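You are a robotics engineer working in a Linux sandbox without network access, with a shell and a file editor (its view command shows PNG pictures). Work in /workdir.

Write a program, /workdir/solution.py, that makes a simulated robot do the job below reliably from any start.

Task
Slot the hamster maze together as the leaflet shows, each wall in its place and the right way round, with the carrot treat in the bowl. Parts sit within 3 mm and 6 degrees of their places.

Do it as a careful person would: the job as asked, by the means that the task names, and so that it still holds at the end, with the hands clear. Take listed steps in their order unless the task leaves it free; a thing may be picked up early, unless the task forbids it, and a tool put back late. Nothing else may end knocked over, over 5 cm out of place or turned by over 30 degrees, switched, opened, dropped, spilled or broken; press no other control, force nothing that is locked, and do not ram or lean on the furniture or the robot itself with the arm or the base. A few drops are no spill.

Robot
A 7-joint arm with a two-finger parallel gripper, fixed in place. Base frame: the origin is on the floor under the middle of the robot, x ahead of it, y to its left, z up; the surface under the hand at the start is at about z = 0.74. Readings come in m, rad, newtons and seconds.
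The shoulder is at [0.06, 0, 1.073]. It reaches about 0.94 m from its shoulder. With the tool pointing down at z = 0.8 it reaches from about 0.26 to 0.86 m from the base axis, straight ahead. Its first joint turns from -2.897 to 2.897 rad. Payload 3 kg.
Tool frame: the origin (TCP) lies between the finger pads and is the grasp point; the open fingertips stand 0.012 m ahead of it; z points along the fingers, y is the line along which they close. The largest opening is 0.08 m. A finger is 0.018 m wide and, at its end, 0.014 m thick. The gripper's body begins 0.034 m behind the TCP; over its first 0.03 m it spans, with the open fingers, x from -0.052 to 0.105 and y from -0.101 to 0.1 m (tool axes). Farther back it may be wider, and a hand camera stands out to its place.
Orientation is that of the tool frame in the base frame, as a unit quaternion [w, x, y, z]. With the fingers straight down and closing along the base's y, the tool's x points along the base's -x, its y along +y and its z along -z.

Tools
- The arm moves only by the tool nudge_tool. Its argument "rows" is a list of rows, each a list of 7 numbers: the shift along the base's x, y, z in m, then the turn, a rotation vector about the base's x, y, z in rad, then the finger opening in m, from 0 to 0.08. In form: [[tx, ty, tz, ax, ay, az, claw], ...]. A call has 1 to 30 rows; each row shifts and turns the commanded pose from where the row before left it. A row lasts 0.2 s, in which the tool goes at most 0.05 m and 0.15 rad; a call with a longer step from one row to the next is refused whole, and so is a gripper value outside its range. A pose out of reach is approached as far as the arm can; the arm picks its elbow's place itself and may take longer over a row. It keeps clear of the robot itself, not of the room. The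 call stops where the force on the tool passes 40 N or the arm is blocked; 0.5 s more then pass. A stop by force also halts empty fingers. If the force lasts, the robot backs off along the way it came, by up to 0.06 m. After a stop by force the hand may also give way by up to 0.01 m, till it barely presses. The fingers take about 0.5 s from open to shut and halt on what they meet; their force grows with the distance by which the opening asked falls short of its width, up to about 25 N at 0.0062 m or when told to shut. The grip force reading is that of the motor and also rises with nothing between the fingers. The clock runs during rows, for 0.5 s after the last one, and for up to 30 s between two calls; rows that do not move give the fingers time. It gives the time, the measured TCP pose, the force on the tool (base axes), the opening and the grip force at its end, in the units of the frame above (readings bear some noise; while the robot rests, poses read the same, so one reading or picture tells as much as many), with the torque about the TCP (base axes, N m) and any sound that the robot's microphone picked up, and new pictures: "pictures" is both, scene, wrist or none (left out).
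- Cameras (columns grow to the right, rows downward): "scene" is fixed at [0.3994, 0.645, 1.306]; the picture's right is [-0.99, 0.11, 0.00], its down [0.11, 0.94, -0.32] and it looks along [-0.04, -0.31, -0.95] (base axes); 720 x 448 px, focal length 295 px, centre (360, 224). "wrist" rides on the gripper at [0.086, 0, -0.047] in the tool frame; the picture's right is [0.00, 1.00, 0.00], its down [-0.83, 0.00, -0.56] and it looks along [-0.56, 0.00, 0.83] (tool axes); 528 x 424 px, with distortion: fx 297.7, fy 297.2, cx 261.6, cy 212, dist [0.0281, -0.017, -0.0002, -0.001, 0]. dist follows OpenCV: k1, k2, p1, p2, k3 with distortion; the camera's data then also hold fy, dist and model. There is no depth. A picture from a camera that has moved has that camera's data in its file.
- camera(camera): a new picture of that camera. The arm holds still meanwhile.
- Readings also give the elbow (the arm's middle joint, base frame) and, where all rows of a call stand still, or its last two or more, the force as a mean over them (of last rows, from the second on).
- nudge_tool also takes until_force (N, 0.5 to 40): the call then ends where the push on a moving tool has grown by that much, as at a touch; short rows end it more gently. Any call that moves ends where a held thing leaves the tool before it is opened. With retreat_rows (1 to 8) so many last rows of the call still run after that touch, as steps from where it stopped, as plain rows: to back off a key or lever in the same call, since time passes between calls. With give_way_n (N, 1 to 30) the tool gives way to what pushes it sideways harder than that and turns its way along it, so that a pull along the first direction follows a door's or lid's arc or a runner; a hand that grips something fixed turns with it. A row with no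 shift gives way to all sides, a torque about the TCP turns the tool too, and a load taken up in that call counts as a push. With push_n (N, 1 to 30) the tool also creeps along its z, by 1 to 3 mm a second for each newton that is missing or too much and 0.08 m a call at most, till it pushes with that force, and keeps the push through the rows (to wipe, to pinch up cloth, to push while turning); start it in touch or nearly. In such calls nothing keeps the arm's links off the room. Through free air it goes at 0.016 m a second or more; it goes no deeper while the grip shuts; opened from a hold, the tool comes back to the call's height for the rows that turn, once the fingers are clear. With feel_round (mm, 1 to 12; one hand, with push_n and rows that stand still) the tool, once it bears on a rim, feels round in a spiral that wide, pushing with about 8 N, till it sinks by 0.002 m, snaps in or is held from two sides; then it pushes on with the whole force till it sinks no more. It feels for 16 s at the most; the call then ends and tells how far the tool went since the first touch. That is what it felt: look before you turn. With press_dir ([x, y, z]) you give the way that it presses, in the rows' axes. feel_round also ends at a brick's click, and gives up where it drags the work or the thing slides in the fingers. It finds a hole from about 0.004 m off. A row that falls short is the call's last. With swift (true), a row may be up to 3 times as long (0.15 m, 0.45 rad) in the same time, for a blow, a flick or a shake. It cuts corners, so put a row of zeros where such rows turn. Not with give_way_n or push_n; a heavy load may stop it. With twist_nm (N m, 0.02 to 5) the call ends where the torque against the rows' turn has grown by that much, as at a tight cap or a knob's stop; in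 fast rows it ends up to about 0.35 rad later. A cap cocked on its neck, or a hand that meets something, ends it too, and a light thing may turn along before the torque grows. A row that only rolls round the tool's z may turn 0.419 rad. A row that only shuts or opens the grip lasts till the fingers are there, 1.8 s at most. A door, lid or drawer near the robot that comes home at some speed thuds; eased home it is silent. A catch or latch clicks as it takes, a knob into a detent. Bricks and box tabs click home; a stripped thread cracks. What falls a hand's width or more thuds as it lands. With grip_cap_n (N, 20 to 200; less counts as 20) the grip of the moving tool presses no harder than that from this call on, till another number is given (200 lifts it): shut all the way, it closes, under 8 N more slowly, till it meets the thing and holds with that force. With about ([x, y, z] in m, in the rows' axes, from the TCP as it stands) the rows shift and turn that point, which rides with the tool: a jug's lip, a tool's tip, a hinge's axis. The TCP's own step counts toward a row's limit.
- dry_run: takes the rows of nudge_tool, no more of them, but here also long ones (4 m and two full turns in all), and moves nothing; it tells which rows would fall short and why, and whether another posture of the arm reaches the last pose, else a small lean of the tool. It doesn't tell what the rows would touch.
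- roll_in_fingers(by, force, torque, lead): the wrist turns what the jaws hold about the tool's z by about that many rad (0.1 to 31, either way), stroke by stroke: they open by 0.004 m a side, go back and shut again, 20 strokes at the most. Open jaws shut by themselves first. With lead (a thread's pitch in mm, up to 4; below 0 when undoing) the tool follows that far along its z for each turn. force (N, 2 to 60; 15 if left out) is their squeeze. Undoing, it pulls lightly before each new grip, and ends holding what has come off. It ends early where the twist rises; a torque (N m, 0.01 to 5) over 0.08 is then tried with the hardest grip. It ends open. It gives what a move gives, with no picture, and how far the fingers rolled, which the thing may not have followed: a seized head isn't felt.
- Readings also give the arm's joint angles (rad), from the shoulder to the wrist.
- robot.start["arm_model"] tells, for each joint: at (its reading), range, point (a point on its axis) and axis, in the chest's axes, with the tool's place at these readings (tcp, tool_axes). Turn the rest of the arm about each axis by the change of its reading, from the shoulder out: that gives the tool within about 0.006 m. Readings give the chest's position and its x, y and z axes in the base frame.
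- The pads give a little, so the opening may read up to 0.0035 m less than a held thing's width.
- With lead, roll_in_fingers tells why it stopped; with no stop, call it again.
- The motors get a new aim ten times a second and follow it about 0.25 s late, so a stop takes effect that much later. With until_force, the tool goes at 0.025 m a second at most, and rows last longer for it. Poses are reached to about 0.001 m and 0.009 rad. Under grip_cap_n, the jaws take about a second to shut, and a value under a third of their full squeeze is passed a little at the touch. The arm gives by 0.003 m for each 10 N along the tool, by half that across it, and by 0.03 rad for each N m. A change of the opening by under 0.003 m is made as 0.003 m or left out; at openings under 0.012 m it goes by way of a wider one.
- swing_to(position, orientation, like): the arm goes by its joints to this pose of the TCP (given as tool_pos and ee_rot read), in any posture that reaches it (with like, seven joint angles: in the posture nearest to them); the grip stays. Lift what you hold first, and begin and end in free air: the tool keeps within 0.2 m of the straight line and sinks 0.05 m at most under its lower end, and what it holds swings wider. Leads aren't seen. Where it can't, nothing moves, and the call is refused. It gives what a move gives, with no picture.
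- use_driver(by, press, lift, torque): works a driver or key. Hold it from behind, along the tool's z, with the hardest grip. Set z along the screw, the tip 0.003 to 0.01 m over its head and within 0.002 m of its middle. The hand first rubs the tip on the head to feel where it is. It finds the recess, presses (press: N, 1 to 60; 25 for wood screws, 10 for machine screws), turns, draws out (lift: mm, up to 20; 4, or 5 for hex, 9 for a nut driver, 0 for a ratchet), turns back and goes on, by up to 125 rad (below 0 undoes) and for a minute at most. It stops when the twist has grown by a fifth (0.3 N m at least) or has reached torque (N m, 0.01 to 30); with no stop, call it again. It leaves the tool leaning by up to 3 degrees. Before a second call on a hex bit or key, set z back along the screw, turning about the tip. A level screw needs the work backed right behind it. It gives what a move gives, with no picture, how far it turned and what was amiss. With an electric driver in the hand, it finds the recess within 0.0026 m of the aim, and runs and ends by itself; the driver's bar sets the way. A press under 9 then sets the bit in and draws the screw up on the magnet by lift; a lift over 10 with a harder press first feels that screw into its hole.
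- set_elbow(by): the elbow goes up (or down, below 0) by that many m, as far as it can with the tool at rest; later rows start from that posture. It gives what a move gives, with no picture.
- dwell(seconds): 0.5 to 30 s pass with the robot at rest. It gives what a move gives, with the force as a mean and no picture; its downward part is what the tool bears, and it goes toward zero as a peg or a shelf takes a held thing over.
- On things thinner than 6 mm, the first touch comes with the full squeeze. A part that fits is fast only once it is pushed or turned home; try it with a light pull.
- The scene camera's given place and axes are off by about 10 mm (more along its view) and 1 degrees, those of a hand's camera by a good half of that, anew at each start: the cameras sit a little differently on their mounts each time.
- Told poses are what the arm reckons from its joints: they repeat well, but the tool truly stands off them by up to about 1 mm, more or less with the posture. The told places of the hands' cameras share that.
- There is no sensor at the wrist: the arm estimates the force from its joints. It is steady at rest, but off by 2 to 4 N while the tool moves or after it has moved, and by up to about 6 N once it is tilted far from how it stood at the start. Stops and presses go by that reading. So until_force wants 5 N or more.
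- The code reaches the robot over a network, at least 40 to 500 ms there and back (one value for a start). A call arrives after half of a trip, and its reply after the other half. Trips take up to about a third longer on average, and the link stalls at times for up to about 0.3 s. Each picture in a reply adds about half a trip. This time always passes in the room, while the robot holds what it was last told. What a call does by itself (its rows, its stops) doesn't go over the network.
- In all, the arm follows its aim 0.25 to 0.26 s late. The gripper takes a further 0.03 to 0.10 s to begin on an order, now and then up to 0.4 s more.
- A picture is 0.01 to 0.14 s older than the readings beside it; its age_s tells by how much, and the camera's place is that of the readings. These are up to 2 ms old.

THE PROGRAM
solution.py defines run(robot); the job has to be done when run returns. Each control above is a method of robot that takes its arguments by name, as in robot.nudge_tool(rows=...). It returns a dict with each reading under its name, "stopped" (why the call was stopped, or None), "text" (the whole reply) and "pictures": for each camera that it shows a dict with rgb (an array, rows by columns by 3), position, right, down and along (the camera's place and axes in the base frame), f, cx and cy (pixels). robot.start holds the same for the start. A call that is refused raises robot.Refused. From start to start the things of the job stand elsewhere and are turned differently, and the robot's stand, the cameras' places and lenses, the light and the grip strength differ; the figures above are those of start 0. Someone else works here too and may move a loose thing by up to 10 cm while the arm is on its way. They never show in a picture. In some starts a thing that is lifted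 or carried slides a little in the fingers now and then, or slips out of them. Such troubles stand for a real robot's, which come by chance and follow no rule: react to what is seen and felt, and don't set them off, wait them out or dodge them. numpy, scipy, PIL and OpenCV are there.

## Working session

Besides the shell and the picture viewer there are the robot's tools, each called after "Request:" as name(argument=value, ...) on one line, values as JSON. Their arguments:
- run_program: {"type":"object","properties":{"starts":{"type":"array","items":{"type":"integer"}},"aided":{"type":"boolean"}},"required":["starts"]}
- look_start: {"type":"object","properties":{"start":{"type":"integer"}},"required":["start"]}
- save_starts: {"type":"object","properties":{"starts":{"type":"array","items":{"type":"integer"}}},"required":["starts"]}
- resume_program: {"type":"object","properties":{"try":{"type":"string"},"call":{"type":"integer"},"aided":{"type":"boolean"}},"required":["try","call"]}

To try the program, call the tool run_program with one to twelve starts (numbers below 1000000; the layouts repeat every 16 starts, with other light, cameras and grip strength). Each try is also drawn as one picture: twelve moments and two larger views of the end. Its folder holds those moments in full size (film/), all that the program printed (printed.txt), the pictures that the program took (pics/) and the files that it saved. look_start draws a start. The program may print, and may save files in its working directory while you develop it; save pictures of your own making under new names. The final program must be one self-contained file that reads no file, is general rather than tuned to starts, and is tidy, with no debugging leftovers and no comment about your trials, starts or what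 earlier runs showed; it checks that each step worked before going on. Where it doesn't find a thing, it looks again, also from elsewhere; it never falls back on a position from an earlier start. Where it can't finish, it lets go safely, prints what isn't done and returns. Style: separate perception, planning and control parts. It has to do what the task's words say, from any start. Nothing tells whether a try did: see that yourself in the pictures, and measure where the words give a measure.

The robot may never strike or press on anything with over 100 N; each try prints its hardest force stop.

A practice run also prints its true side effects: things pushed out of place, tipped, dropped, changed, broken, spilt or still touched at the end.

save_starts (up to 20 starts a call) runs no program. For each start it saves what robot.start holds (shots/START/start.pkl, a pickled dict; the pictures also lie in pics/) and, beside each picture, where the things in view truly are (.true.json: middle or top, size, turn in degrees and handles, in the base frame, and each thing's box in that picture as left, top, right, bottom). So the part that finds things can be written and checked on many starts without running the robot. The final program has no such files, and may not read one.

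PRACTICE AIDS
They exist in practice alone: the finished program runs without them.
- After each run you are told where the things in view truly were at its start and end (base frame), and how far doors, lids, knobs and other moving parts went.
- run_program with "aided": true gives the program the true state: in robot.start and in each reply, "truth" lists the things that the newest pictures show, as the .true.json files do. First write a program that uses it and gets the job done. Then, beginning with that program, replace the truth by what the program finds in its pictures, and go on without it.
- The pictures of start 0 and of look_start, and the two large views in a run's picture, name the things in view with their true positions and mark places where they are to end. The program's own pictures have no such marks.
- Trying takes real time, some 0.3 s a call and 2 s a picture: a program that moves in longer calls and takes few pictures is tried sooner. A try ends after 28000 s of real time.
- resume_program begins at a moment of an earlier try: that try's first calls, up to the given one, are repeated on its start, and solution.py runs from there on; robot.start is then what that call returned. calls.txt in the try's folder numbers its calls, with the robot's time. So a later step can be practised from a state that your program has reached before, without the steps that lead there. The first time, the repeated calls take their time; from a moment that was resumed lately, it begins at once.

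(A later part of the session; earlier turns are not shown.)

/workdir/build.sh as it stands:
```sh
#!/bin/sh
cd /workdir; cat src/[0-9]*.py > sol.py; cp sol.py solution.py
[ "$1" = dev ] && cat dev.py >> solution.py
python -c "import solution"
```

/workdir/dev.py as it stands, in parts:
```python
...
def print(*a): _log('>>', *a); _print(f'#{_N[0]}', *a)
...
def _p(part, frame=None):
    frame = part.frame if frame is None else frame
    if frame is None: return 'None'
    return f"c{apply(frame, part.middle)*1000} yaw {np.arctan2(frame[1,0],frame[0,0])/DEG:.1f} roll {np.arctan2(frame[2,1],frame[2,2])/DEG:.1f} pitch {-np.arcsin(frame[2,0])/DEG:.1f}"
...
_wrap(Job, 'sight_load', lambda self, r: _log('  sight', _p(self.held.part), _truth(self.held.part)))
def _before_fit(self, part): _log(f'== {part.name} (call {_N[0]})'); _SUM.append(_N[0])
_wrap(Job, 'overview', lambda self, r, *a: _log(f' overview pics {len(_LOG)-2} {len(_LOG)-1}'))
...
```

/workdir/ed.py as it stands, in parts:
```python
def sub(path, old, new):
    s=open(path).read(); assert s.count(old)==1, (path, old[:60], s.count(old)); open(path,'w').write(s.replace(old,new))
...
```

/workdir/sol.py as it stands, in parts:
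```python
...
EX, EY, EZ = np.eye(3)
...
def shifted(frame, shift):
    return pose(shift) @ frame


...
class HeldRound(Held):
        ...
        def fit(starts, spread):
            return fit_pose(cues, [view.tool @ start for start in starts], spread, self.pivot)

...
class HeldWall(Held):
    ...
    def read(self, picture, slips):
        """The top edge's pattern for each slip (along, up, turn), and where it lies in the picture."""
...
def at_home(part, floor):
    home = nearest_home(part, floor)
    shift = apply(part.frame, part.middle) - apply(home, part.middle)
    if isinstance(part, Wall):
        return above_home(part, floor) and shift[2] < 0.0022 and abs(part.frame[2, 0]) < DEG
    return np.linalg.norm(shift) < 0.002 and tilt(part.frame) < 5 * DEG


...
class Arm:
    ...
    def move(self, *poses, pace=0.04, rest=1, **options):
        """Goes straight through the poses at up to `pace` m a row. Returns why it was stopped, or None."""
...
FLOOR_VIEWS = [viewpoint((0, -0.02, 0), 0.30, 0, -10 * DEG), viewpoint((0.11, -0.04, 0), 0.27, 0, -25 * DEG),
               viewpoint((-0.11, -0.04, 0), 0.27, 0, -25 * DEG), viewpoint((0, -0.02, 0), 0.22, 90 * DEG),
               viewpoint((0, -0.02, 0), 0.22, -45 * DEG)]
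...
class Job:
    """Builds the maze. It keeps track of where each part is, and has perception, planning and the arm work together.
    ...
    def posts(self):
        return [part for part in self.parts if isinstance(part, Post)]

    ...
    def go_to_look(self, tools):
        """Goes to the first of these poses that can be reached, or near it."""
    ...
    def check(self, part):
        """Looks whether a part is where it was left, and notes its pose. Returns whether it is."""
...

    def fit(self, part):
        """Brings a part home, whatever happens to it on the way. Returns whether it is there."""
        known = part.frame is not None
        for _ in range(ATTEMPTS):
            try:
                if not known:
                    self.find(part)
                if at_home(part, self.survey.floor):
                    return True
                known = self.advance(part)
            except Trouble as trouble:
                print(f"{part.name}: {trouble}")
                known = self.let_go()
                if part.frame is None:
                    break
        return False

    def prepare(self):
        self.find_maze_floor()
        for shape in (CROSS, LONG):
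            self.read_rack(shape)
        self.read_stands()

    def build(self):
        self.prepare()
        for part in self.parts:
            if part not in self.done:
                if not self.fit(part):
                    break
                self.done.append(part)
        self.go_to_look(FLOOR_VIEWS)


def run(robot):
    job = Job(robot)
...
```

Request:
resume_program(try="046_start168", call=310)

```text
start 168: the program ran to its end; ended at 621 s after 41 calls; force stops 0; side effects: none; picture: runs/047_start168/film.png
truly, at the start (base frame, m): green long wall middle [0.424, 0.531, 0.79], turned -45.0 degrees; yellow long wall middle [0.494, 0.602, 0.79], turned -45.0 degrees; blue long wall middle [0.388, 0.496, 0.79], turned -45.0 degrees; brown long wall middle [0.459, 0.566, 0.79], turned -45.0 degrees; brown cross wall middle [0.804, 0.158, 0.784], turned -45.0 degrees; red cross wall middle [0.868, 0.094, 0.784], turned -45.0 degrees; white cross wall middle [0.772, 0.189, 0.784], turned -45.0 degrees; pink cross wall middle [0.836, 0.126, 0.784], turned -45.0 degrees; brown cross wall middle [0.899, 0.062, 0.784], turned -45.0 degrees; green marker post middle [0.298, 0.486, 0.809], turned -45.0 degrees; red marker post middle [0.341, 0.444, 0.809], turned -45.0 degrees; treat bowl middle [0.346, 0.383, 0.762], turned 90.0 degrees; carrot treat middle [0.607, 0.127, 0.756], turned -9.0 degrees; hamster maze work board middle [0.606, 0.313, 0.752], turned -45.0 degrees; maze floor middle [0.63, 0.309, 0.757], turned -45.0 degrees
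truly, at the end (base frame, m): green long wall middle [0.575, 0.254, 0.794], turned -45.0 degrees; yellow long wall middle [0.618, 0.296, 0.794], turned -45.0 degrees; blue long wall middle [0.66, 0.339, 0.794], turned -45.0 degrees; brown long wall middle [0.703, 0.381, 0.794], turned -45.0 degrees; brown cross wall middle [0.724, 0.232, 0.8], turned -45.0 degrees; red cross wall middle [0.596, 0.36, 0.8], turned -45.0 degrees; white cross wall middle [0.638, 0.318, 0.8], turned -45.0 degrees; pink cross wall middle [0.681, 0.275, 0.8], turned -45.0 degrees; brown cross wall middle [0.554, 0.402, 0.8], turned -45.0 degrees; green marker post middle [0.464, 0.321, 0.813], turned -101.0 degrees; red marker post middle [0.616, 0.168, 0.813], turned -101.0 degrees; maze floor middle [0.63, 0.309, 0.757], turned -45.0 degrees; hamster maze work board middle [0.606, 0.313, 0.752], turned -45.0 degrees; leaflet middle [0.852, 0.479, 0.873], turned -49.0 degrees
#311 watch 527 0.79 c[  89.8 -109.6   48. ] yaw -0.0 roll 0.2 pitch -0.3
#313 watch 534 0.81 c[  89.7 -109.7   47.9] yaw -0.0 roll 0.2 pitch -0.4
#315 watch 541 0.78 c[  89.8 -109.6   48. ] yaw -0.0 roll 0.2 pitch -0.4
#317 watch 548 0.8 c[  89.7 -109.6   48. ] yaw -0.0 roll 0.2 pitch -0.4
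#319 watch 554 0.84 c[  89.7 -109.7   47.9] yaw -0.0 roll 0.2 pitch -0.4
#321 watch 561 0.83 c[  89.7 -109.7   47.9] yaw -0.0 roll 0.2 pitch -0.4
#323 watch 568 0.88 c[  89.7 -109.6   47.9] yaw -0.0 roll 0.2 pitch -0.4
#325 watch 574 0.8 c[  89.7 -109.6   48. ] yaw 0.0 roll 0.2 pitch -0.4
#347 green True
#351 red c[  89.8 -109.1   48.8] yaw 90.0 roll -0.0 pitch 0.0
#351 Not in place: green post.
calls [25] pics 17 real 82
```

```bash
cd /workdir; cat > d_w.py <<'E'

def _watch(self):
    red, green = self.posts()
    self.check(red); print('red', _p(red))
Job.build = _watch
E
python mkres.py 046_start168 331 d_w.py
```

```text
046_start168 [1, 1, 1, 1, 1, 1, 1, 1, 1, 1, 1, 1, 1]
```

Request:
resume_program(try="046_start168", call=331)

```text
start 168: the program ran to its end; ended at 567 s after 4 calls; force stops 0; side effects: none; picture: runs/048_start168/film.png
truly, at the start (base frame, m): green long wall middle [0.424, 0.531, 0.79], turned -45.0 degrees; yellow long wall middle [0.494, 0.602, 0.79], turned -45.0 degrees; blue long wall middle [0.388, 0.496, 0.79], turned -45.0 degrees; brown long wall middle [0.459, 0.566, 0.79], turned -45.0 degrees; brown cross wall middle [0.804, 0.158, 0.784], turned -45.0 degrees; red cross wall middle [0.868, 0.094, 0.784], turned -45.0 degrees; white cross wall middle [0.772, 0.189, 0.784], turned -45.0 degrees; pink cross wall middle [0.836, 0.126, 0.784], turned -45.0 degrees; brown cross wall middle [0.899, 0.062, 0.784], turned -45.0 degrees; green marker post middle [0.298, 0.486, 0.809], turned -45.0 degrees; red marker post middle [0.341, 0.444, 0.809], turned -45.0 degrees; treat bowl middle [0.346, 0.383, 0.762], turned 90.0 degrees; carrot treat middle [0.607, 0.127, 0.756], turned -9.0 degrees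; hamster maze work board middle [0.606, 0.313, 0.752], turned -45.0 degrees; maze floor middle [0.63, 0.309, 0.757], turned -45.0 degrees
truly, at the end (base frame, m): green long wall middle [0.575, 0.254, 0.794], turned -45.0 degrees; yellow long wall middle [0.618, 0.296, 0.794], turned -45.0 degrees; blue long wall middle [0.66, 0.339, 0.794], turned -45.0 degrees; brown long wall middle [0.703, 0.381, 0.794], turned -45.0 degrees; brown cross wall middle [0.724, 0.232, 0.8], turned -45.0 degrees; red cross wall middle [0.596, 0.36, 0.8], turned -45.0 degrees; white cross wall middle [0.638, 0.318, 0.8], turned -45.0 degrees; pink cross wall middle [0.681, 0.275, 0.8], turned -45.0 degrees; brown cross wall middle [0.554, 0.402, 0.8], turned -45.0 degrees; green marker post middle [0.464, 0.321, 0.814], turned -101.0 degrees; red marker post middle [0.62, 0.17, 0.814], turned -101.0 degrees; maze floor middle [0.63, 0.309, 0.757], turned -45.0 degrees; hamster maze work board middle [0.606, 0.313, 0.752], turned -45.0 degrees; leaflet middle [0.852, 0.479, 0.873], turned -49.0 degrees
#335 red c[  91.4 -105.6   48.7] yaw 90.0 roll 1.6 pitch 3.6
#335 The maze is complete.
calls [] pics 2 real 7
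```

```bash
cd /workdir; python mkres.py 046_start168 312 d_w.py
```

```text
046_start168 [1, 1, 1, 1, 1, 1, 1, 1, 1, 1, 1, 1, 0]
```

Request:
resume_program(try="046_start168", call=312)

```text
start 168: the program ran to its end; ended at 541 s after 4 calls; force stops 0; side effects: none; picture: runs/049_start168/film.png
truly, at the start (base frame, m): green long wall middle [0.424, 0.531, 0.79], turned -45.0 degrees; yellow long wall middle [0.494, 0.602, 0.79], turned -45.0 degrees; blue long wall middle [0.388, 0.496, 0.79], turned -45.0 degrees; brown long wall middle [0.459, 0.566, 0.79], turned -45.0 degrees; brown cross wall middle [0.804, 0.158, 0.784], turned -45.0 degrees; red cross wall middle [0.868, 0.094, 0.784], turned -45.0 degrees; white cross wall middle [0.772, 0.189, 0.784], turned -45.0 degrees; pink cross wall middle [0.836, 0.126, 0.784], turned -45.0 degrees; brown cross wall middle [0.899, 0.062, 0.784], turned -45.0 degrees; green marker post middle [0.298, 0.486, 0.809], turned -45.0 degrees; red marker post middle [0.341, 0.444, 0.809], turned -45.0 degrees; treat bowl middle [0.346, 0.383, 0.762], turned 90.0 degrees; carrot treat middle [0.607, 0.127, 0.756], turned -9.0 degrees; hamster maze work board middle [0.606, 0.313, 0.752], turned -45.0 degrees; maze floor middle [0.63, 0.309, 0.757], turned -45.0 degrees
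truly, at the end (base frame, m): green long wall middle [0.575, 0.254, 0.794], turned -45.0 degrees; yellow long wall middle [0.618, 0.296, 0.794], turned -45.0 degrees; blue long wall middle [0.66, 0.339, 0.794], turned -45.0 degrees; brown long wall middle [0.703, 0.381, 0.794], turned -45.0 degrees; brown cross wall middle [0.724, 0.232, 0.8], turned -45.0 degrees; red cross wall middle [0.596, 0.36, 0.8], turned -45.0 degrees; white cross wall middle [0.638, 0.318, 0.8], turned -45.0 degrees; pink cross wall middle [0.681, 0.275, 0.8], turned -45.0 degrees; brown cross wall middle [0.554, 0.402, 0.8], turned -45.0 degrees; green marker post middle [0.298, 0.487, 0.809], turned -45.0 degrees; red marker post middle [0.616, 0.168, 0.813], turned -101.0 degrees; treat bowl middle [0.659, 0.21, 0.766], turned 135.0 degrees; carrot treat middle [0.659, 0.21, 0.769], turned -63.0 degrees; maze floor middle [0.63, 0.309, 0.757], turned -45.0 degrees; hamster maze work board middle [0.606, 0.313, 0.752], turned -45.0 degrees; leaflet middle [0.852, 0.479, 0.873], turned -49.0 degrees
#316 red c[  89.7 -109.2   48.8] yaw 90.0 roll 0.1 pitch -0.1
#316 Not in place: green post.
calls [] pics 2 real 7
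```

```bash
cd /workdir; cat > d_w.py <<'E'

def _watch(self):
    red, green = self.posts()
    self.arm.opening = 0.0
    self.arm.move(shifted(self.arm.aim, 0.13 * EZ))
    self.check(red); print('red', _p(red))
Job.build = _watch
E
python mkres.py 046_start168 323 d_w.py
```

```text
046_start168 [1, 1, 1, 1, 1, 1, 1, 1, 1, 1, 1, 1, 0]
```

Request:
resume_program(try="046_start168", call=323)

```text
start 168: the program ran to its end; ended at 557 s after 5 calls; force stops 0; side effects: maze marker0 is still touched; picture: runs/050_start168/film.png
truly, at the start (base frame, m): green long wall middle [0.424, 0.531, 0.79], turned -45.0 degrees; yellow long wall middle [0.494, 0.602, 0.79], turned -45.0 degrees; blue long wall middle [0.388, 0.496, 0.79], turned -45.0 degrees; brown long wall middle [0.459, 0.566, 0.79], turned -45.0 degrees; brown cross wall middle [0.804, 0.158, 0.784], turned -45.0 degrees; red cross wall middle [0.868, 0.094, 0.784], turned -45.0 degrees; white cross wall middle [0.772, 0.189, 0.784], turned -45.0 degrees; pink cross wall middle [0.836, 0.126, 0.784], turned -45.0 degrees; brown cross wall middle [0.899, 0.062, 0.784], turned -45.0 degrees; green marker post middle [0.298, 0.486, 0.809], turned -45.0 degrees; red marker post middle [0.341, 0.444, 0.809], turned -45.0 degrees; treat bowl middle [0.346, 0.383, 0.762], turned 90.0 degrees; carrot treat middle [0.607, 0.127, 0.756], turned -9.0 degrees; hamster maze work board middle [0.606, 0.313, 0.752], turned -45.0 degrees; maze floor middle [0.63, 0.309, 0.757], turned -45.0 degrees
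truly, at the end (base frame, m): green long wall middle [0.575, 0.254, 0.794], turned -45.0 degrees; yellow long wall middle [0.618, 0.296, 0.794], turned -45.0 degrees; blue long wall middle [0.66, 0.339, 0.794], turned -45.0 degrees; brown long wall middle [0.703, 0.381, 0.794], turned -45.0 degrees; brown cross wall middle [0.724, 0.232, 0.8], turned -45.0 degrees; red cross wall middle [0.596, 0.36, 0.8], turned -45.0 degrees; white cross wall middle [0.638, 0.318, 0.8], turned -45.0 degrees; pink cross wall middle [0.681, 0.275, 0.8], turned -45.0 degrees; brown cross wall middle [0.554, 0.402, 0.8], turned -45.0 degrees; green marker post middle [0.642, 0.158, 0.883], turned -103.0 degrees; red marker post middle [0.617, 0.169, 0.813], turned -101.0 degrees; maze floor middle [0.63, 0.309, 0.757], turned -45.0 degrees; hamster maze work board middle [0.606, 0.313, 0.752], turned -45.0 degrees; leaflet middle [0.852, 0.479, 0.873], turned -49.0 degrees
#328 red c[  89.7 -108.8   48.3] yaw 90.0 roll -0.2 pitch 0.4
#328 Not in place: green post.
calls [] pics 2 real 16
```

```bash
cd /workdir; cat ed.py; python - <<'E'
from ed import *
sub(J,'''    def fit(self, part):
        """Brings a part home, whatever happens to it on the way. Returns whether it is there."""
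        known = part.frame is not None
''','''    def fit(self, part, known=True):
        """Brings a part home, whatever happens to it on the way. Returns whether it is there."""
        known = known and part.frame is not None
''')
sub(J,'''    def prepare(self):
''','''    def recheck_posts(self):
        """Work on one post can tip the other in its hole, so each is looked at again after the other was touched."""
        for post in self.posts() * 3:
            seen = self.check(post)
            if seen and at_home(post, self.survey.floor):
                return
            self.done.remove(post)
            if not self.fit(post, seen):
                return
            self.done.append(post)

    def prepare(self):
''')
sub(J,'''                self.done.append(part)
        self.go_to_look(FLOOR_VIEWS)
''','''                self.done.append(part)
        else:
            self.recheck_posts()
        self.go_to_look(FLOOR_VIEWS)
''')
s=open('dev.py').read().replace("def _before_fit(self, part):","def _before_fit(self, part, *a):"); open('dev.py','w').write(s)
E
python mkres.py 046_start168 331; python lint.py 120
```

```text
def sub(path, old, new):
    s=open(path).read(); assert s.count(old)==1, (path, old[:60], s.count(old)); open(path,'w').write(s.replace(old,new))
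def between(path, start, end, new):
    s=open(path).read(); i=s.index(start); j=s.index(end,i) if end else len(s); open(path,'w').write(s[:i]+new+s[j:])
B,K,S,P,L,A,J=('src/'+n+'.py' for n in '10_base 20_kit 30_see 40_parts 50_plan 60_arm 70_job'.split())
046_start168 [1, 1, 1, 1, 1, 1, 1, 1, 1, 1, 1, 1, 1]
unused run
local likeliest {'row'}
local measure {'view'}
long []
```

Request:
resume_program(try="046_start168", call=331)

```text
start 168: the program ran to its end; ended at 599 s after 20 calls; force stops 0; side effects: none; picture: runs/051_start168/film.png
truly, at the start (base frame, m): green long wall middle [0.424, 0.531, 0.79], turned -45.0 degrees; yellow long wall middle [0.494, 0.602, 0.79], turned -45.0 degrees; blue long wall middle [0.388, 0.496, 0.79], turned -45.0 degrees; brown long wall middle [0.459, 0.566, 0.79], turned -45.0 degrees; brown cross wall middle [0.804, 0.158, 0.784], turned -45.0 degrees; red cross wall middle [0.868, 0.094, 0.784], turned -45.0 degrees; white cross wall middle [0.772, 0.189, 0.784], turned -45.0 degrees; pink cross wall middle [0.836, 0.126, 0.784], turned -45.0 degrees; brown cross wall middle [0.899, 0.062, 0.784], turned -45.0 degrees; green marker post middle [0.298, 0.486, 0.809], turned -45.0 degrees; red marker post middle [0.341, 0.444, 0.809], turned -45.0 degrees; treat bowl middle [0.346, 0.383, 0.762], turned 90.0 degrees; carrot treat middle [0.607, 0.127, 0.756], turned -9.0 degrees; hamster maze work board middle [0.606, 0.313, 0.752], turned -45.0 degrees; maze floor middle [0.63, 0.309, 0.757], turned -45.0 degrees
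truly, at the end (base frame, m): green long wall middle [0.575, 0.254, 0.794], turned -45.0 degrees; yellow long wall middle [0.618, 0.296, 0.794], turned -45.0 degrees; blue long wall middle [0.66, 0.339, 0.794], turned -45.0 degrees; brown long wall middle [0.703, 0.381, 0.794], turned -45.0 degrees; brown cross wall middle [0.724, 0.232, 0.8], turned -45.0 degrees; red cross wall middle [0.596, 0.36, 0.8], turned -45.0 degrees; white cross wall middle [0.638, 0.318, 0.8], turned -45.0 degrees; pink cross wall middle [0.681, 0.275, 0.8], turned -45.0 degrees; brown cross wall middle [0.554, 0.402, 0.8], turned -45.0 degrees; green marker post middle [0.464, 0.321, 0.813], turned -101.0 degrees; red marker post middle [0.617, 0.169, 0.813], turned -101.0 degrees; treat bowl middle [0.659, 0.21, 0.766], turned 135.0 degrees; carrot treat middle [0.659, 0.21, 0.769], turned -63.0 degrees; maze floor middle [0.63, 0.309, 0.757], turned -45.0 degrees; hamster maze work board middle [0.606, 0.313, 0.752], turned -45.0 degrees; leaflet middle [0.852, 0.479, 0.873], turned -49.0 degrees
#351 The maze is complete.
calls [16] pics 7 real 36
```

```bash
cd /workdir; ./build.sh; cp -r src old/src_ctx12a; tail -12 solution.py; grep -n "open(\|pickle\|truth" solution.py
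```

```text
            self.recheck_posts()
        self.go_to_look(FLOOR_VIEWS)


def run(robot):
    job = Job(robot)
    try:
        job.build()
    except Trouble as trouble:
        print(trouble)
    left = [part.name for part in job.parts if part not in job.done]
    print(f"Not in place: {', '.join(left)}." if left else "The maze is complete.")
```

Request:
run_program(starts=[172,173,174,175,176,177,178,179,180,181,182,183])

```text
start 172: the program ran to its end; ended at 572 s after 371 calls; force stops 0; side effects: none; picture: runs/052_start172/film.png
truly, at the start (base frame, m): green long wall middle [0.353, 0.602, 0.79], turned -45.0 degrees; yellow long wall middle [0.424, 0.672, 0.79], turned -45.0 degrees; blue long wall middle [0.317, 0.566, 0.79], turned -45.0 degrees; brown long wall middle [0.388, 0.637, 0.79], turned -45.0 degrees; brown cross wall middle [0.733, 0.228, 0.784], turned -45.0 degrees; red cross wall middle [0.797, 0.165, 0.784], turned -45.0 degrees; white cross wall middle [0.701, 0.26, 0.784], turned -45.0 degrees; pink cross wall middle [0.765, 0.197, 0.784], turned -45.0 degrees; brown cross wall middle [0.829, 0.133, 0.784], turned -45.0 degrees; green marker post middle [0.228, 0.557, 0.809], turned -45.0 degrees; red marker post middle [0.27, 0.515, 0.809], turned -45.0 degrees; treat bowl middle [0.329, 0.421, 0.762], turned -72.0 degrees; carrot treat middle [0.537, 0.176, 0.756], turned 49.0 degrees; hamster maze work board middle [0.535, 0.384, 0.752], turned -45.0 degrees; maze floor middle [0.559, 0.38, 0.757], turned -45.0 degrees
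truly, at the end (base frame, m): green long wall middle [0.504, 0.324, 0.794], turned -45.0 degrees; yellow long wall middle [0.546, 0.367, 0.794], turned -45.0 degrees; blue long wall middle [0.589, 0.409, 0.794], turned -45.0 degrees; brown long wall middle [0.631, 0.451, 0.794], turned -45.0 degrees; brown cross wall middle [0.483, 0.472, 0.8], turned -45.0 degrees; red cross wall middle [0.525, 0.43, 0.8], turned -45.0 degrees; white cross wall middle [0.567, 0.388, 0.8], turned -45.0 degrees; pink cross wall middle [0.61, 0.345, 0.8], turned -45.0 degrees; brown cross wall middle [0.651, 0.303, 0.8], turned -45.0 degrees; green marker post middle [0.393, 0.392, 0.813], turned -124.0 degrees; red marker post middle [0.546, 0.239, 0.813], turned -123.0 degrees; treat bowl middle [0.588, 0.281, 0.766], turned -72.0 degrees; carrot treat middle [0.588, 0.282, 0.765], turned 45.0 degrees; maze floor middle [0.559, 0.38, 0.757], turned -45.0 degrees; hamster maze work board middle [0.535, 0.384, 0.752], turned -45.0 degrees; leaflet middle [0.772, 0.631, 0.873], turned -48.0 degrees
The maze is complete.

start 173: the program ran to its end; ended at 522 s after 320 calls; force stops 0; side effects: none; picture: runs/052_start173/film.png
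truly, at the start (base frame, m): green long wall middle [0.625, 0.226, 0.79], turned -90.0 degrees; yellow long wall middle [0.725, 0.226, 0.79], turned -90.0 degrees; blue long wall middle [0.575, 0.226, 0.79], turned -90.0 degrees; brown long wall middle [0.675, 0.226, 0.79], turned -90.0 degrees; brown cross wall middle [0.63, -0.307, 0.784], turned -90.0 degrees; red cross wall middle [0.63, -0.397, 0.784], turned -90.0 degrees; white cross wall middle [0.63, -0.262, 0.784], turned -90.0 degrees; pink cross wall middle [0.63, -0.352, 0.784], turned -90.0 degrees; brown cross wall middle [0.63, -0.442, 0.784], turned -90.0 degrees; green marker post middle [0.505, 0.283, 0.809], turned -90.0 degrees; red marker post middle [0.505, 0.223, 0.809], turned -90.0 degrees; treat bowl middle [0.482, 0.169, 0.762], turned -143.0 degrees; carrot treat middle [0.418, -0.195, 0.747], turned 121.0 degrees; hamster maze work board middle [0.6, -0.057, 0.752], turned -90.0 degrees; maze floor middle [0.614, -0.077, 0.757], turned -90.0 degrees
truly, at the end (base frame, m): green long wall middle [0.534, -0.077, 0.794], turned -90.0 degrees; yellow long wall middle [0.594, -0.077, 0.794], turned -90.0 degrees; blue long wall middle [0.654, -0.077, 0.794], turned -90.0 degrees; brown long wall middle [0.714, -0.077, 0.794], turned -90.0 degrees; brown cross wall middle [0.624, 0.043, 0.8], turned -90.0 degrees; red cross wall middle [0.624, -0.017, 0.8], turned -90.0 degrees; white cross wall middle [0.624, -0.077, 0.8], turned -90.0 degrees; pink cross wall middle [0.624, -0.137, 0.8], turned -90.0 degrees; brown cross wall middle [0.624, -0.197, 0.8], turned -90.0 degrees; green marker post middle [0.505, 0.049, 0.813], turned -168.0 degrees; red marker post middle [0.505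, -0.167, 0.813], turned -167.0 degrees; treat bowl middle [0.564, -0.167, 0.766], turned -114.0 degrees; carrot treat middle [0.564, -0.167, 0.769], turned 168.0 degrees; maze floor middle [0.614, -0.077, 0.757], turned -90.0 degrees; hamster maze work board middle [0.6, -0.057, 0.752], turned -90.0 degrees; leaflet middle [0.923, -0.163, 0.873], turned -95.0 degrees
The maze is complete.

start 174: the program ran to its end; ended at 665 s after 320 calls; force stops 0; side effects: none; picture: runs/052_start174/film.png
truly, at the start (base frame, m): green long wall middle [0.388, 0.496, 0.79], turned -45.0 degrees; yellow long wall middle [0.459, 0.566, 0.79], turned -45.0 degrees; blue long wall middle [0.353, 0.46, 0.79], turned -45.0 degrees; brown long wall middle [0.424, 0.531, 0.79], turned -45.0 degrees; brown cross wall middle [0.769, 0.122, 0.784], turned -45.0 degrees; red cross wall middle [0.832, 0.059, 0.784], turned -45.0 degrees; white cross wall middle [0.737, 0.154, 0.784], turned -45.0 degrees; pink cross wall middle [0.8, 0.091, 0.784], turned -45.0 degrees; brown cross wall middle [0.864, 0.027, 0.784], turned -45.0 degrees; green marker post middle [0.263, 0.451, 0.809], turned -45.0 degrees; red marker post middle [0.305, 0.409, 0.809], turned -45.0 degrees; treat bowl middle [0.321, 0.338, 0.762], turned -21.0 degrees; carrot treat middle [0.518, 0.069, 0.747], turned 143.0 degrees; maze floor middle [0.595, 0.274, 0.757], turned -45.0 degrees; hamster maze work board middle [0.571, 0.278, 0.752], turned -45.0 degrees
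truly, at the end (base frame, m): green long wall middle [0.539, 0.217, 0.794], turned -45.0 degrees; yellow long wall middle [0.581, 0.259, 0.794], turned -45.0 degrees; blue long wall middle [0.623, 0.302, 0.794], turned -45.0 degrees; brown long wall middle [0.665, 0.344, 0.794], turned -45.0 degrees; brown cross wall middle [0.687, 0.196, 0.8], turned -45.0 degrees; red cross wall middle [0.56, 0.323, 0.8], turned -45.0 degrees; white cross wall middle [0.602, 0.281, 0.8], turned -45.0 degrees; pink cross wall middle [0.645, 0.238, 0.8], turned -45.0 degrees; brown cross wall middle [0.517, 0.366, 0.8], turned -45.0 degrees; green marker post middle [0.428, 0.285, 0.813], turned -101.0 degrees; red marker post middle [0.581, 0.133, 0.813], turned -103.0 degrees; treat bowl middle [0.624, 0.175, 0.766], turned 10.0 degrees; carrot treat middle [0.623, 0.174, 0.765], turned 135.0 degrees; maze floor middle [0.595, 0.274, 0.757], turned -45.0 degrees; hamster maze work board middle [0.571, 0.278, 0.752], turned -45.0 degrees; leaflet middle [0.837, 0.446, 0.873], turned -46.0 degrees
The maze is complete.

start 175: the program ran to its end; ended at 789 s after 450 calls; force stops 0; side effects: none; picture: runs/052_start175/film.png
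truly, at the start (base frame, m): green long wall middle [0.317, 0.566, 0.79], turned -45.0 degrees; yellow long wall middle [0.388, 0.637, 0.79], turned -45.0 degrees; blue long wall middle [0.282, 0.531, 0.79], turned -45.0 degrees; brown long wall middle [0.353, 0.602, 0.79], turned -45.0 degrees; brown cross wall middle [0.698, 0.193, 0.784], turned -45.0 degrees; red cross wall middle [0.762, 0.129, 0.784], turned -45.0 degrees; white cross wall middle [0.666, 0.225, 0.784], turned -45.0 degrees; pink cross wall middle [0.73, 0.161, 0.784], turned -45.0 degrees; brown cross wall middle [0.793, 0.098, 0.784], turned -45.0 degrees; green marker post middle [0.192, 0.522, 0.809], turned -45.0 degrees; red marker post middle [0.235, 0.479, 0.809], turned -45.0 degrees; treat bowl middle [0.214, 0.422, 0.762], turned -106.0 degrees; carrot treat middle [0.504, 0.159, 0.756], turned -145.0 degrees; maze floor middle [0.524, 0.344, 0.757], turned -45.0 degrees; hamster maze work board middle [0.5, 0.349, 0.752], turned -45.0 degrees
truly, at the end (base frame, m): green long wall middle [0.466, 0.291, 0.794], turned -45.0 degrees; yellow long wall middle [0.508, 0.333, 0.794], turned -45.0 degrees; blue long wall middle [0.551, 0.376, 0.794], turned -45.0 degrees; brown long wall middle [0.594, 0.418, 0.794], turned -45.0 degrees; brown cross wall middle [0.614, 0.269, 0.8], turned -45.0 degrees; red cross wall middle [0.488, 0.398, 0.8], turned -45.0 degrees; white cross wall middle [0.53, 0.355, 0.8], turned -45.0 degrees; pink cross wall middle [0.572, 0.312, 0.8], turned -45.0 degrees; brown cross wall middle [0.446, 0.44, 0.8], turned -45.0 degrees; green marker post middle [0.356, 0.36, 0.813], turned 63.0 degrees; red marker post middle [0.507, 0.206, 0.813],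 turned -124.0 degrees; treat bowl middle [0.55, 0.247, 0.766], turned -136.0 degrees; carrot treat middle [0.55, 0.247, 0.765], turned -136.0 degrees; maze floor middle [0.522, 0.346, 0.757], turned -45.0 degrees; hamster maze work board middle [0.5, 0.349, 0.752], turned -45.0 degrees; leaflet middle [0.77, 0.561, 0.873], turned -62.0 degrees
The maze is complete.

start 176: the program ran to its end; ended at 748 s after 356 calls; force stops 0; side effects: none; picture: runs/052_start176/film.png
truly, at the start (base frame, m): green long wall middle [0.317, 0.566, 0.79], turned -45.0 degrees; yellow long wall middle [0.388, 0.637, 0.79], turned -45.0 degrees; blue long wall middle [0.282, 0.531, 0.79], turned -45.0 degrees; brown long wall middle [0.353, 0.602, 0.79], turned -45.0 degrees; brown cross wall middle [0.698, 0.193, 0.784], turned -45.0 degrees; red cross wall middle [0.762, 0.129, 0.784], turned -45.0 degrees; white cross wall middle [0.666, 0.225, 0.784], turned -45.0 degrees; pink cross wall middle [0.73, 0.161, 0.784], turned -45.0 degrees; brown cross wall middle [0.793, 0.098, 0.784], turned -45.0 degrees; green marker post middle [0.192, 0.522, 0.809], turned -45.0 degrees; red marker post middle [0.235, 0.479, 0.809], turned -45.0 degrees; treat bowl middle [0.281, 0.344, 0.762], turned 171.0 degrees; carrot treat middle [0.507, 0.158, 0.756], turned -131.0 degrees; maze floor middle [0.524, 0.344, 0.757], turned -45.0 degrees; hamster maze work board middle [0.5, 0.349, 0.752], turned -45.0 degrees
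truly, at the end (base frame, m): green long wall middle [0.468, 0.289, 0.794], turned -45.0 degrees; yellow long wall middle [0.511, 0.331, 0.794], turned -45.0 degrees; blue long wall middle [0.553, 0.373, 0.794], turned -45.0 degrees; brown long wall middle [0.596, 0.416, 0.794], turned -45.0 degrees; brown cross wall middle [0.617, 0.267, 0.8], turned -45.0 degrees; red cross wall middle [0.49, 0.395, 0.8], turned -45.0 degrees; white cross wall middle [0.532, 0.352, 0.8], turned -45.0 degrees; pink cross wall middle [0.575, 0.31, 0.8], turned -45.0 degrees; brown cross wall middle [0.447, 0.437, 0.8], turned -45.0 degrees; green marker post middle [0.358, 0.356, 0.813], turned -123.0 degrees; red marker post middle [0.51, 0.204, 0.813], turned -122.0 degrees; treat bowl middle [0.553, 0.245, 0.766], turned 160.0 degrees; carrot treat middle [0.553, 0.246, 0.765], turned -135.0 degrees; maze floor middle [0.524, 0.344, 0.757], turned -45.0 degrees; hamster maze work board middle [0.5, 0.349, 0.752], turned -45.0 degrees; leaflet middle [0.764, 0.547, 0.873], turned -47.0 degrees
The maze is complete.

start 177: the program ran to its end; ended at 642 s after 345 calls; force stops 0; side effects: none; picture: runs/052_start177/film.png
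truly, at the start (base frame, m): green long wall middle [0.388, 0.637, 0.79], turned -45.0 degrees; yellow long wall middle [0.459, 0.708, 0.79], turned -45.0 degrees; blue long wall middle [0.353, 0.602, 0.79], turned -45.0 degrees; brown long wall middle [0.424, 0.672, 0.79], turned -45.0 degrees; brown cross wall middle [0.769, 0.264, 0.784], turned -45.0 degrees; red cross wall middle [0.832, 0.2, 0.784], turned -45.0 degrees; white cross wall middle [0.737, 0.296, 0.784], turned -45.0 degrees; pink cross wall middle [0.8, 0.232, 0.784], turned -45.0 degrees; brown cross wall middle [0.864, 0.168, 0.784], turned -45.0 degrees; green marker post middle [0.263, 0.593, 0.809], turned -45.0 degrees; red marker post middle [0.305, 0.55, 0.809], turned -45.0 degrees; treat bowl middle [0.296, 0.435, 0.753], turned 35.0 degrees; carrot treat middle [0.61, 0.161, 0.756], turned 6.0 degrees; hamster maze work board middle [0.571, 0.419, 0.752], turned -45.0 degrees; maze floor middle [0.595, 0.415, 0.757], turned -45.0 degrees
truly, at the end (base frame, m): green long wall middle [0.539, 0.36, 0.794], turned -45.0 degrees; yellow long wall middle [0.581, 0.402, 0.794], turned -45.0 degrees; blue long wall middle [0.624, 0.444, 0.794], turned -45.0 degrees; brown long wall middle [0.666, 0.487, 0.794], turned -45.0 degrees; brown cross wall middle [0.518, 0.508, 0.8], turned -45.0 degrees; red cross wall middle [0.56, 0.466, 0.8], turned -45.0 degrees; white cross wall middle [0.603, 0.423, 0.8], turned -45.0 degrees; pink cross wall middle [0.646, 0.381, 0.8], turned -45.0 degrees; brown cross wall middle [0.687, 0.339, 0.8], turned -45.0 degrees; green marker post middle [0.428, 0.427, 0.813], turned -107.0 degrees; red marker post middle [0.581, 0.274, 0.813], turned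 -102.0 degrees; treat bowl middle [0.623, 0.317, 0.766], turned 19.0 degrees; carrot treat middle [0.624, 0.318, 0.765], turned 44.0 degrees; maze floor middle [0.595, 0.415, 0.757], turned -45.0 degrees; hamster maze work board middle [0.571, 0.419, 0.752], turned -45.0 degrees; leaflet middle [0.793, 0.677, 0.873], turned -38.0 degrees
The maze is complete.

start 178: the program ran to its end; ended at 674 s after 345 calls; force stops 0; side effects: none; picture: runs/052_start178/film.png
truly, at the start (base frame, m): green long wall middle [0.575, 0.176, 0.79], turned -90.0 degrees; yellow long wall middle [0.675, 0.176, 0.79], turned -90.0 degrees; blue long wall middle [0.525, 0.176, 0.79], turned -90.0 degrees; brown long wall middle [0.625, 0.176, 0.79], turned -90.0 degrees; brown cross wall middle [0.58, -0.357, 0.784], turned -90.0 degrees; red cross wall middle [0.58, -0.447, 0.784], turned -90.0 degrees; white cross wall middle [0.58, -0.312, 0.784], turned -90.0 degrees; pink cross wall middle [0.58, -0.402, 0.784], turned -90.0 degrees; brown cross wall middle [0.58, -0.492, 0.784], turned -90.0 degrees; green marker post middle [0.455, 0.233, 0.809], turned -90.0 degrees; red marker post middle [0.455, 0.173, 0.809], turned -90.0 degrees; treat bowl middle [0.369, 0.029, 0.753], turned -140.0 degrees; carrot treat middle [0.403, -0.283, 0.756], turned -6.0 degrees; maze floor middle [0.564, -0.127, 0.757], turned -90.0 degrees; hamster maze work board middle [0.55, -0.107, 0.752], turned -90.0 degrees
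truly, at the end (base frame, m): green long wall middle [0.485, -0.128, 0.794], turned -90.0 degrees; yellow long wall middle [0.545, -0.127, 0.794], turned -90.0 degrees; blue long wall middle [0.605, -0.127, 0.794], turned -90.0 degrees; brown long wall middle [0.665, -0.127, 0.794], turned -90.0 degrees; brown cross wall middle [0.575, -0.007, 0.8], turned -90.0 degrees; red cross wall middle [0.575, -0.067, 0.8], turned -90.0 degrees; white cross wall middle [0.575, -0.127, 0.8], turned -90.0 degrees; pink cross wall middle [0.575, -0.188, 0.8], turned -90.0 degrees; brown cross wall middle [0.575, -0.247, 0.8], turned -90.0 degrees; green marker post middle [0.455, -0.001, 0.814], turned -170.0 degrees; red marker post middle [0.455, -0.217, 0.813], turned -169.0 degrees; treat bowl middle [0.515, -0.218, 0.766], turned -140.0 degrees; carrot treat middle [0.516, -0.217, 0.765], turned 0.0 degrees; maze floor middle [0.564, -0.127, 0.757], turned -90.0 degrees; hamster maze work board middle [0.55, -0.107, 0.752], turned -90.0 degrees; leaflet middle [0.888, -0.159, 0.873], turned -100.0 degrees
The maze is complete.

start 179: the program ran to its end; ended at 731 s after 411 calls; force stops 0; side effects: none; picture: runs/052_start179/film.png
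truly, at the start (base frame, m): green long wall middle [0.388, 0.566, 0.79], turned -45.0 degrees; yellow long wall middle [0.459, 0.637, 0.79], turned -45.0 degrees; blue long wall middle [0.353, 0.531, 0.79], turned -45.0 degrees; brown long wall middle [0.424, 0.602, 0.79], turned -45.0 degrees; brown cross wall middle [0.769, 0.193, 0.784], turned -45.0 degrees; red cross wall middle [0.832, 0.129, 0.784], turned -45.0 degrees; white cross wall middle [0.737, 0.225, 0.784], turned -45.0 degrees; pink cross wall middle [0.8, 0.161, 0.784], turned -45.0 degrees; brown cross wall middle [0.864, 0.098, 0.784], turned -45.0 degrees; green marker post middle [0.263, 0.522, 0.809], turned -45.0 degrees; red marker post middle [0.305, 0.479, 0.809], turned -45.0 degrees; treat bowl middle [0.311, 0.359, 0.758], turned -20.0 degrees; carrot treat middle [0.624, 0.034, 0.747], turned -176.0 degrees; maze floor middle [0.595, 0.344, 0.757], turned -45.0 degrees; hamster maze work board middle [0.571, 0.349, 0.752], turned -45.0 degrees
truly, at the end (base frame, m): green long wall middle [0.524, 0.3, 0.794], turned -48.0 degrees; yellow long wall middle [0.568, 0.34, 0.794], turned -48.0 degrees; blue long wall middle [0.613, 0.38, 0.794], turned -48.0 degrees; brown long wall middle [0.658, 0.42, 0.794], turned -48.0 degrees; brown cross wall middle [0.671, 0.271, 0.8], turned -48.0 degrees; red cross wall middle [0.551, 0.404, 0.8], turned -48.0 degrees; white cross wall middle [0.59, 0.36, 0.8], turned -48.0 degrees; pink cross wall middle [0.631, 0.315, 0.8], turned -48.0 degrees; brown cross wall middle [0.51, 0.45, 0.8], turned -48.0 degrees; green marker post middle [0.419, 0.373, 0.814], turned -125.0 degrees; red marker post middle [0.561, 0.213, 0.813], turned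 -106.0 degrees; treat bowl middle [0.606, 0.253, 0.766], turned 8.0 degrees; carrot treat middle [0.604, 0.253, 0.765], turned 153.0 degrees; maze floor middle [0.582, 0.352, 0.757], turned -48.0 degrees; hamster maze work board middle [0.57, 0.348, 0.752], turned -45.0 degrees; leaflet middle [0.786, 0.563, 0.873], turned -45.0 degrees
red cross wall: it slipped out of the fingers
red cross wall: the fingers met something at the red cross wall
brown cross wall: it slid in the fingers
The maze is complete.

start 180: the program ran to its end; ended at 686 s after 376 calls; force stops 0; side effects: none; picture: runs/052_start180/film.png
truly, at the start (base frame, m): green long wall middle [0.459, 0.496, 0.79], turned -45.0 degrees; yellow long wall middle [0.53, 0.566, 0.79], turned -45.0 degrees; blue long wall middle [0.424, 0.46, 0.79], turned -45.0 degrees; brown long wall middle [0.494, 0.531, 0.79], turned -45.0 degrees; brown cross wall middle [0.839, 0.122, 0.784], turned -45.0 degrees; red cross wall middle [0.903, 0.059, 0.784], turned -45.0 degrees; white cross wall middle [0.808, 0.154, 0.784], turned -45.0 degrees; pink cross wall middle [0.871, 0.091, 0.784], turned -45.0 degrees; brown cross wall middle [0.935, 0.027, 0.784], turned -45.0 degrees; green marker post middle [0.334, 0.451, 0.809], turned -45.0 degrees; red marker post middle [0.376, 0.409, 0.809], turned -45.0 degrees; treat bowl middle [0.453, 0.305, 0.762], turned -140.0 degrees; carrot treat middle [0.733, 0.112, 0.756], turned -51.0 degrees; hamster maze work board middle [0.641, 0.278, 0.752], turned -45.0 degrees; maze floor middle [0.665, 0.274, 0.757], turned -45.0 degrees
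truly, at the end (base frame, m): green long wall middle [0.609, 0.218, 0.794], turned -45.0 degrees; yellow long wall middle [0.652, 0.261, 0.794], turned -45.0 degrees; blue long wall middle [0.694, 0.303, 0.794], turned -45.0 degrees; brown long wall middle [0.737, 0.345, 0.794], turned -45.0 degrees; brown cross wall middle [0.588, 0.366, 0.8], turned -45.0 degrees; red cross wall middle [0.631, 0.324, 0.8], turned -45.0 degrees; white cross wall middle [0.673, 0.282, 0.8], turned -45.0 degrees; pink cross wall middle [0.716, 0.24, 0.8], turned -45.0 degrees; brown cross wall middle [0.758, 0.197, 0.8], turned -45.0 degrees; green marker post middle [0.499, 0.286, 0.813], turned -103.0 degrees; red marker post middle [0.652, 0.133, 0.813], turned -103.0 degrees; treat bowl middle [0.695, 0.175, 0.766], turned -78.0 degrees; carrot treat middle [0.693, 0.173, 0.765], turned -45.0 degrees; maze floor middle [0.665, 0.274, 0.757], turned -45.0 degrees; hamster maze work board middle [0.641, 0.278, 0.752], turned -45.0 degrees; leaflet middle [0.888, 0.497, 0.873], turned -40.0 degrees
The maze is complete.

start 181: the program ran to its end; ended at 521 s after 319 calls; force stops 0; side effects: none; picture: runs/052_start181/film.png
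truly, at the start (base frame, m): green long wall middle [0.424, 0.531, 0.79], turned -45.0 degrees; yellow long wall middle [0.494, 0.602, 0.79], turned -45.0 degrees; blue long wall middle [0.388, 0.496, 0.79], turned -45.0 degrees; brown long wall middle [0.459, 0.566, 0.79], turned -45.0 degrees; brown cross wall middle [0.804, 0.158, 0.784], turned -45.0 degrees; red cross wall middle [0.868, 0.094, 0.784], turned -45.0 degrees; white cross wall middle [0.772, 0.189, 0.784], turned -45.0 degrees; pink cross wall middle [0.836, 0.126, 0.784], turned -45.0 degrees; brown cross wall middle [0.899, 0.062, 0.784], turned -45.0 degrees; green marker post middle [0.298, 0.486, 0.809], turned -45.0 degrees; red marker post middle [0.341, 0.444, 0.809], turned -45.0 degrees; treat bowl middle [0.326, 0.337, 0.757], turned 36.0 degrees; carrot treat middle [0.639, 0.058, 0.756], turned -175.0 degrees
truly, at the end (base frame, m): green long wall middle [0.574, 0.253, 0.794], turned -45.0 degrees; yellow long wall middle [0.617, 0.295, 0.794], turned -45.0 degrees; blue long wall middle [0.659, 0.338, 0.794], turned -45.0 degrees; brown long wall middle [0.702, 0.38, 0.794], turned -45.0 degrees; brown cross wall middle [0.553, 0.401, 0.8], turned -45.0 degrees; red cross wall middle [0.595, 0.359, 0.8], turned -45.0 degrees; white cross wall middle [0.638, 0.316, 0.8], turned -45.0 degrees; pink cross wall middle [0.681, 0.274, 0.8], turned -45.0 degrees; brown cross wall middle [0.723, 0.231, 0.8], turned -45.0 degrees; green marker post middle [0.464, 0.321, 0.813], turned -103.0 degrees; red marker post middle [0.617, 0.168, 0.813], turned -103.0 degrees; treat bowl middle [0.66, 0.211, 0.766], turned 78.0 degrees; carrot treat middle [0.659, 0.211, 0.765], turned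 -135.0 degrees; maze floor middle [0.63, 0.309, 0.757], turned -45.0 degrees; hamster maze work board middle [0.606, 0.313, 0.752], turned -45.0 degrees; leaflet middle [0.867, 0.498, 0.873], turned -51.0 degrees
The maze is complete.

start 182: the program ran to its end; ended at 556 s after 335 calls; force stops 0; side effects: none; picture: runs/052_start182/film.png
truly, at the start (base frame, m): green long wall middle [0.424, 0.531, 0.79], turned -45.0 degrees; yellow long wall middle [0.494, 0.602, 0.79], turned -45.0 degrees; blue long wall middle [0.388, 0.496, 0.79], turned -45.0 degrees; brown long wall middle [0.459, 0.566, 0.79], turned -45.0 degrees; brown cross wall middle [0.804, 0.158, 0.784], turned -45.0 degrees; red cross wall middle [0.868, 0.094, 0.784], turned -45.0 degrees; white cross wall middle [0.772, 0.189, 0.784], turned -45.0 degrees; pink cross wall middle [0.836, 0.126, 0.784], turned -45.0 degrees; brown cross wall middle [0.899, 0.062, 0.784], turned -45.0 degrees; green marker post middle [0.298, 0.486, 0.809], turned -45.0 degrees; red marker post middle [0.341, 0.444, 0.809], turned -45.0 degrees; treat bowl middle [0.317, 0.345, 0.757], turned 131.0 degrees; carrot treat middle [0.622, 0.081, 0.756], turned 142.0 degrees; hamster maze work board middle [0.606, 0.313, 0.752], turned -45.0 degrees
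truly, at the end (base frame, m): green long wall middle [0.575, 0.253, 0.794], turned -45.0 degrees; yellow long wall middle [0.617, 0.296, 0.794], turned -45.0 degrees; blue long wall middle [0.66, 0.338, 0.794], turned -45.0 degrees; brown long wall middle [0.702, 0.381, 0.794], turned -45.0 degrees; brown cross wall middle [0.724, 0.232, 0.8], turned -45.0 degrees; red cross wall middle [0.596, 0.36, 0.8], turned -45.0 degrees; white cross wall middle [0.638, 0.317, 0.8], turned -45.0 degrees; pink cross wall middle [0.681, 0.275, 0.8], turned -45.0 degrees; brown cross wall middle [0.553, 0.402, 0.8], turned -45.0 degrees; green marker post middle [0.464, 0.321, 0.813], turned -103.0 degrees; red marker post middle [0.617, 0.168, 0.813], turned -101.0 degrees; treat bowl middle [0.659, 0.211, 0.766], turned 166.0 degrees; carrot treat middle [0.659, 0.213, 0.765], turned 135.0 degrees; maze floor middle [0.63, 0.309, 0.757], turned -45.0 degrees; hamster maze work board middle [0.606, 0.313, 0.752], turned -45.0 degrees; leaflet middle [0.834, 0.507, 0.873], turned -49.0 degrees
The maze is complete.

start 183: the program ran to its end; ended at 773 s after 389 calls; force stops 0; side effects: none; picture: runs/052_start183/film.png
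truly, at the start (base frame, m): green long wall middle [0.388, 0.566, 0.79], turned -45.0 degrees; yellow long wall middle [0.459, 0.637, 0.79], turned -45.0 degrees; blue long wall middle [0.353, 0.531, 0.79], turned -45.0 degrees; brown long wall middle [0.424, 0.602, 0.79], turned -45.0 degrees; brown cross wall middle [0.769, 0.193, 0.784], turned -45.0 degrees; red cross wall middle [0.832, 0.129, 0.784], turned -45.0 degrees; white cross wall middle [0.737, 0.225, 0.784], turned -45.0 degrees; pink cross wall middle [0.8, 0.161, 0.784], turned -45.0 degrees; brown cross wall middle [0.864, 0.098, 0.784], turned -45.0 degrees; green marker post middle [0.263, 0.522, 0.809], turned -45.0 degrees; red marker post middle [0.305, 0.479, 0.809], turned -45.0 degrees; treat bowl middle [0.35, 0.445, 0.762], turned 90.0 degrees; carrot treat middle [0.618, 0.075, 0.756], turned -4.0 degrees
truly, at the end (base frame, m): green long wall middle [0.539, 0.289, 0.794], turned -45.0 degrees; yellow long wall middle [0.582, 0.331, 0.794], turned -45.0 degrees; blue long wall middle [0.624, 0.374, 0.794], turned -45.0 degrees; brown long wall middle [0.667, 0.416, 0.794], turned -45.0 degrees; brown cross wall middle [0.518, 0.438, 0.8], turned -45.0 degrees; red cross wall middle [0.561, 0.395, 0.8], turned -45.0 degrees; white cross wall middle [0.603, 0.353, 0.8], turned -45.0 degrees; pink cross wall middle [0.646, 0.31, 0.8], turned -45.0 degrees; brown cross wall middle [0.688, 0.268, 0.8], turned -45.0 degrees; green marker post middle [0.428, 0.357, 0.813], turned -107.0 degrees; red marker post middle [0.581, 0.204, 0.813], turned -103.0 degrees; treat bowl middle [0.624, 0.246, 0.766], turned -15.0 degrees; carrot treat middle [0.624, 0.246, 0.765], turned 45.0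 degrees; maze floor middle [0.595, 0.345, 0.757], turned -45.0 degrees; hamster maze work board middle [0.571, 0.349, 0.752], turned -45.0 degrees; leaflet middle [0.807, 0.573, 0.873], turned -41.0 degrees
blue long wall: it slid in the fingers
blue long wall: it slipped out of the fingers
The maze is complete.
```

```bash
cd /workdir
cat > chk.py <<'E'
import numpy as np,sys
# rows: start yaw floor(x y) | green yellow blue brown | brown red white pink brown | gpost rpost bowl carrot  (mm)
T={'g':(0,-79),'y':(0,-19),'b':(0,41),'br':(0,101),'c0':(-120,11),'red':(-60,11),'wh':(0,11),'pk':(60,11),'c4':(120,11),'gp':(-126,-109),'rp':(90,-109),'bowl':(90,-49),'car':(90,-49)}
for l in sys.stdin:
    v=list(map(float,l.split())); a=np.radians(v[1]); R=np.array([[np.cos(a),-np.sin(a)],[np.sin(a),np.cos(a)]])
    p=(np.array(v[4:]).reshape(-1,2)-v[2:4])@R
    if p[4,0]>0: p[[4,8]]=p[[8,4]]
    e=np.linalg.norm(p-np.array(list(T.values())),axis=1); print(int(v[0]),'worst %.1f'%e[:-1].max(),list(T)[e[:-1].argmax()],'carrot %.1f'%e[-1])
E
python chk.py <<'E'
172 -45 559 380 504 324 546 367 589 409 631 451 483 472 525 430 567 388 610 345 651 303 393 392 546 239 588 281 588 282
173 -90 614 -77 534 -77 594 -77 654 -77 714 -77 624 43 624 -17 624 -77 624 -137 624 -197 505 49 505 -167 564 -167 564 -167
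174 -45 595 274 539 217 581 259 623 302 665 344 687 196 560 323 602 281 645 238 517 366 428 285 581 133 624 175 623 174
175 -45 522 346 466 291 508 333 551 376 594 418 614 269 488 398 530 355 572 312 446 440 356 360 507 206 550 247 550 247
176 -45 524 344 468 289 511 331 553 373 596 416 617 267 490 395 532 352 575 310 447 437 358 356 510 204 553 245 553 246
177 -45 595 415 539 360 581 402 624 444 666 487 518 508 560 466 603 423 646 381 687 339 428 427 581 274 623 317 624 318
178 -90 564 -127 485 -128 545 -127 605 -127 665 -127 575 -7 575 -67 575 -127 575 -188 575 -247 455 -1 455 -217 515 -218 516 -217
179 -48 582 352 524 300 568 340 613 380 658 420 671 271 551 404 590 360 631 315 510 450 419 373 561 213 606 253 604 253
180 -45 665 274 609 218 652 261 694 303 737 345 588 366 631 324 673 282 716 240 758 197 499 286 652 133 695 175 693 173
181 -45 630 309 574 253 617 295 659 338 702 380 553 401 595 359 638 316 681 274 723 231 464 321 617 168 660 211 659 211
182 -45 630 309 575 253 617 296 660 338 702 381 724 232 596 360 638 317 681 275 553 402 464 321 617 168 659 211 659 213
183 -45 595 345 539 289 582 331 624 374 667 416 518 438 561 395 603 353 646 310 688 268 428 357 581 204 624 246 624 246
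E
```

```text
172 worst 1.2 c0 carrot 0.3
173 worst 1.0 c4 carrot 1.0
174 worst 2.0 br carrot 2.0
175 worst 2.0 gp carrot 1.2
176 worst 1.0 red carrot 0.3
177 worst 1.2 c4 carrot 1.3
178 worst 1.0 pk carrot 1.0
179 worst 2.3 gp carrot 1.9
180 worst 1.2 bowl carrot 2.9
181 worst 1.0 bowl carrot 0.3
182 worst 1.4 c4 carrot 2.3
183 worst 0.9 pk carrot 0.7
```

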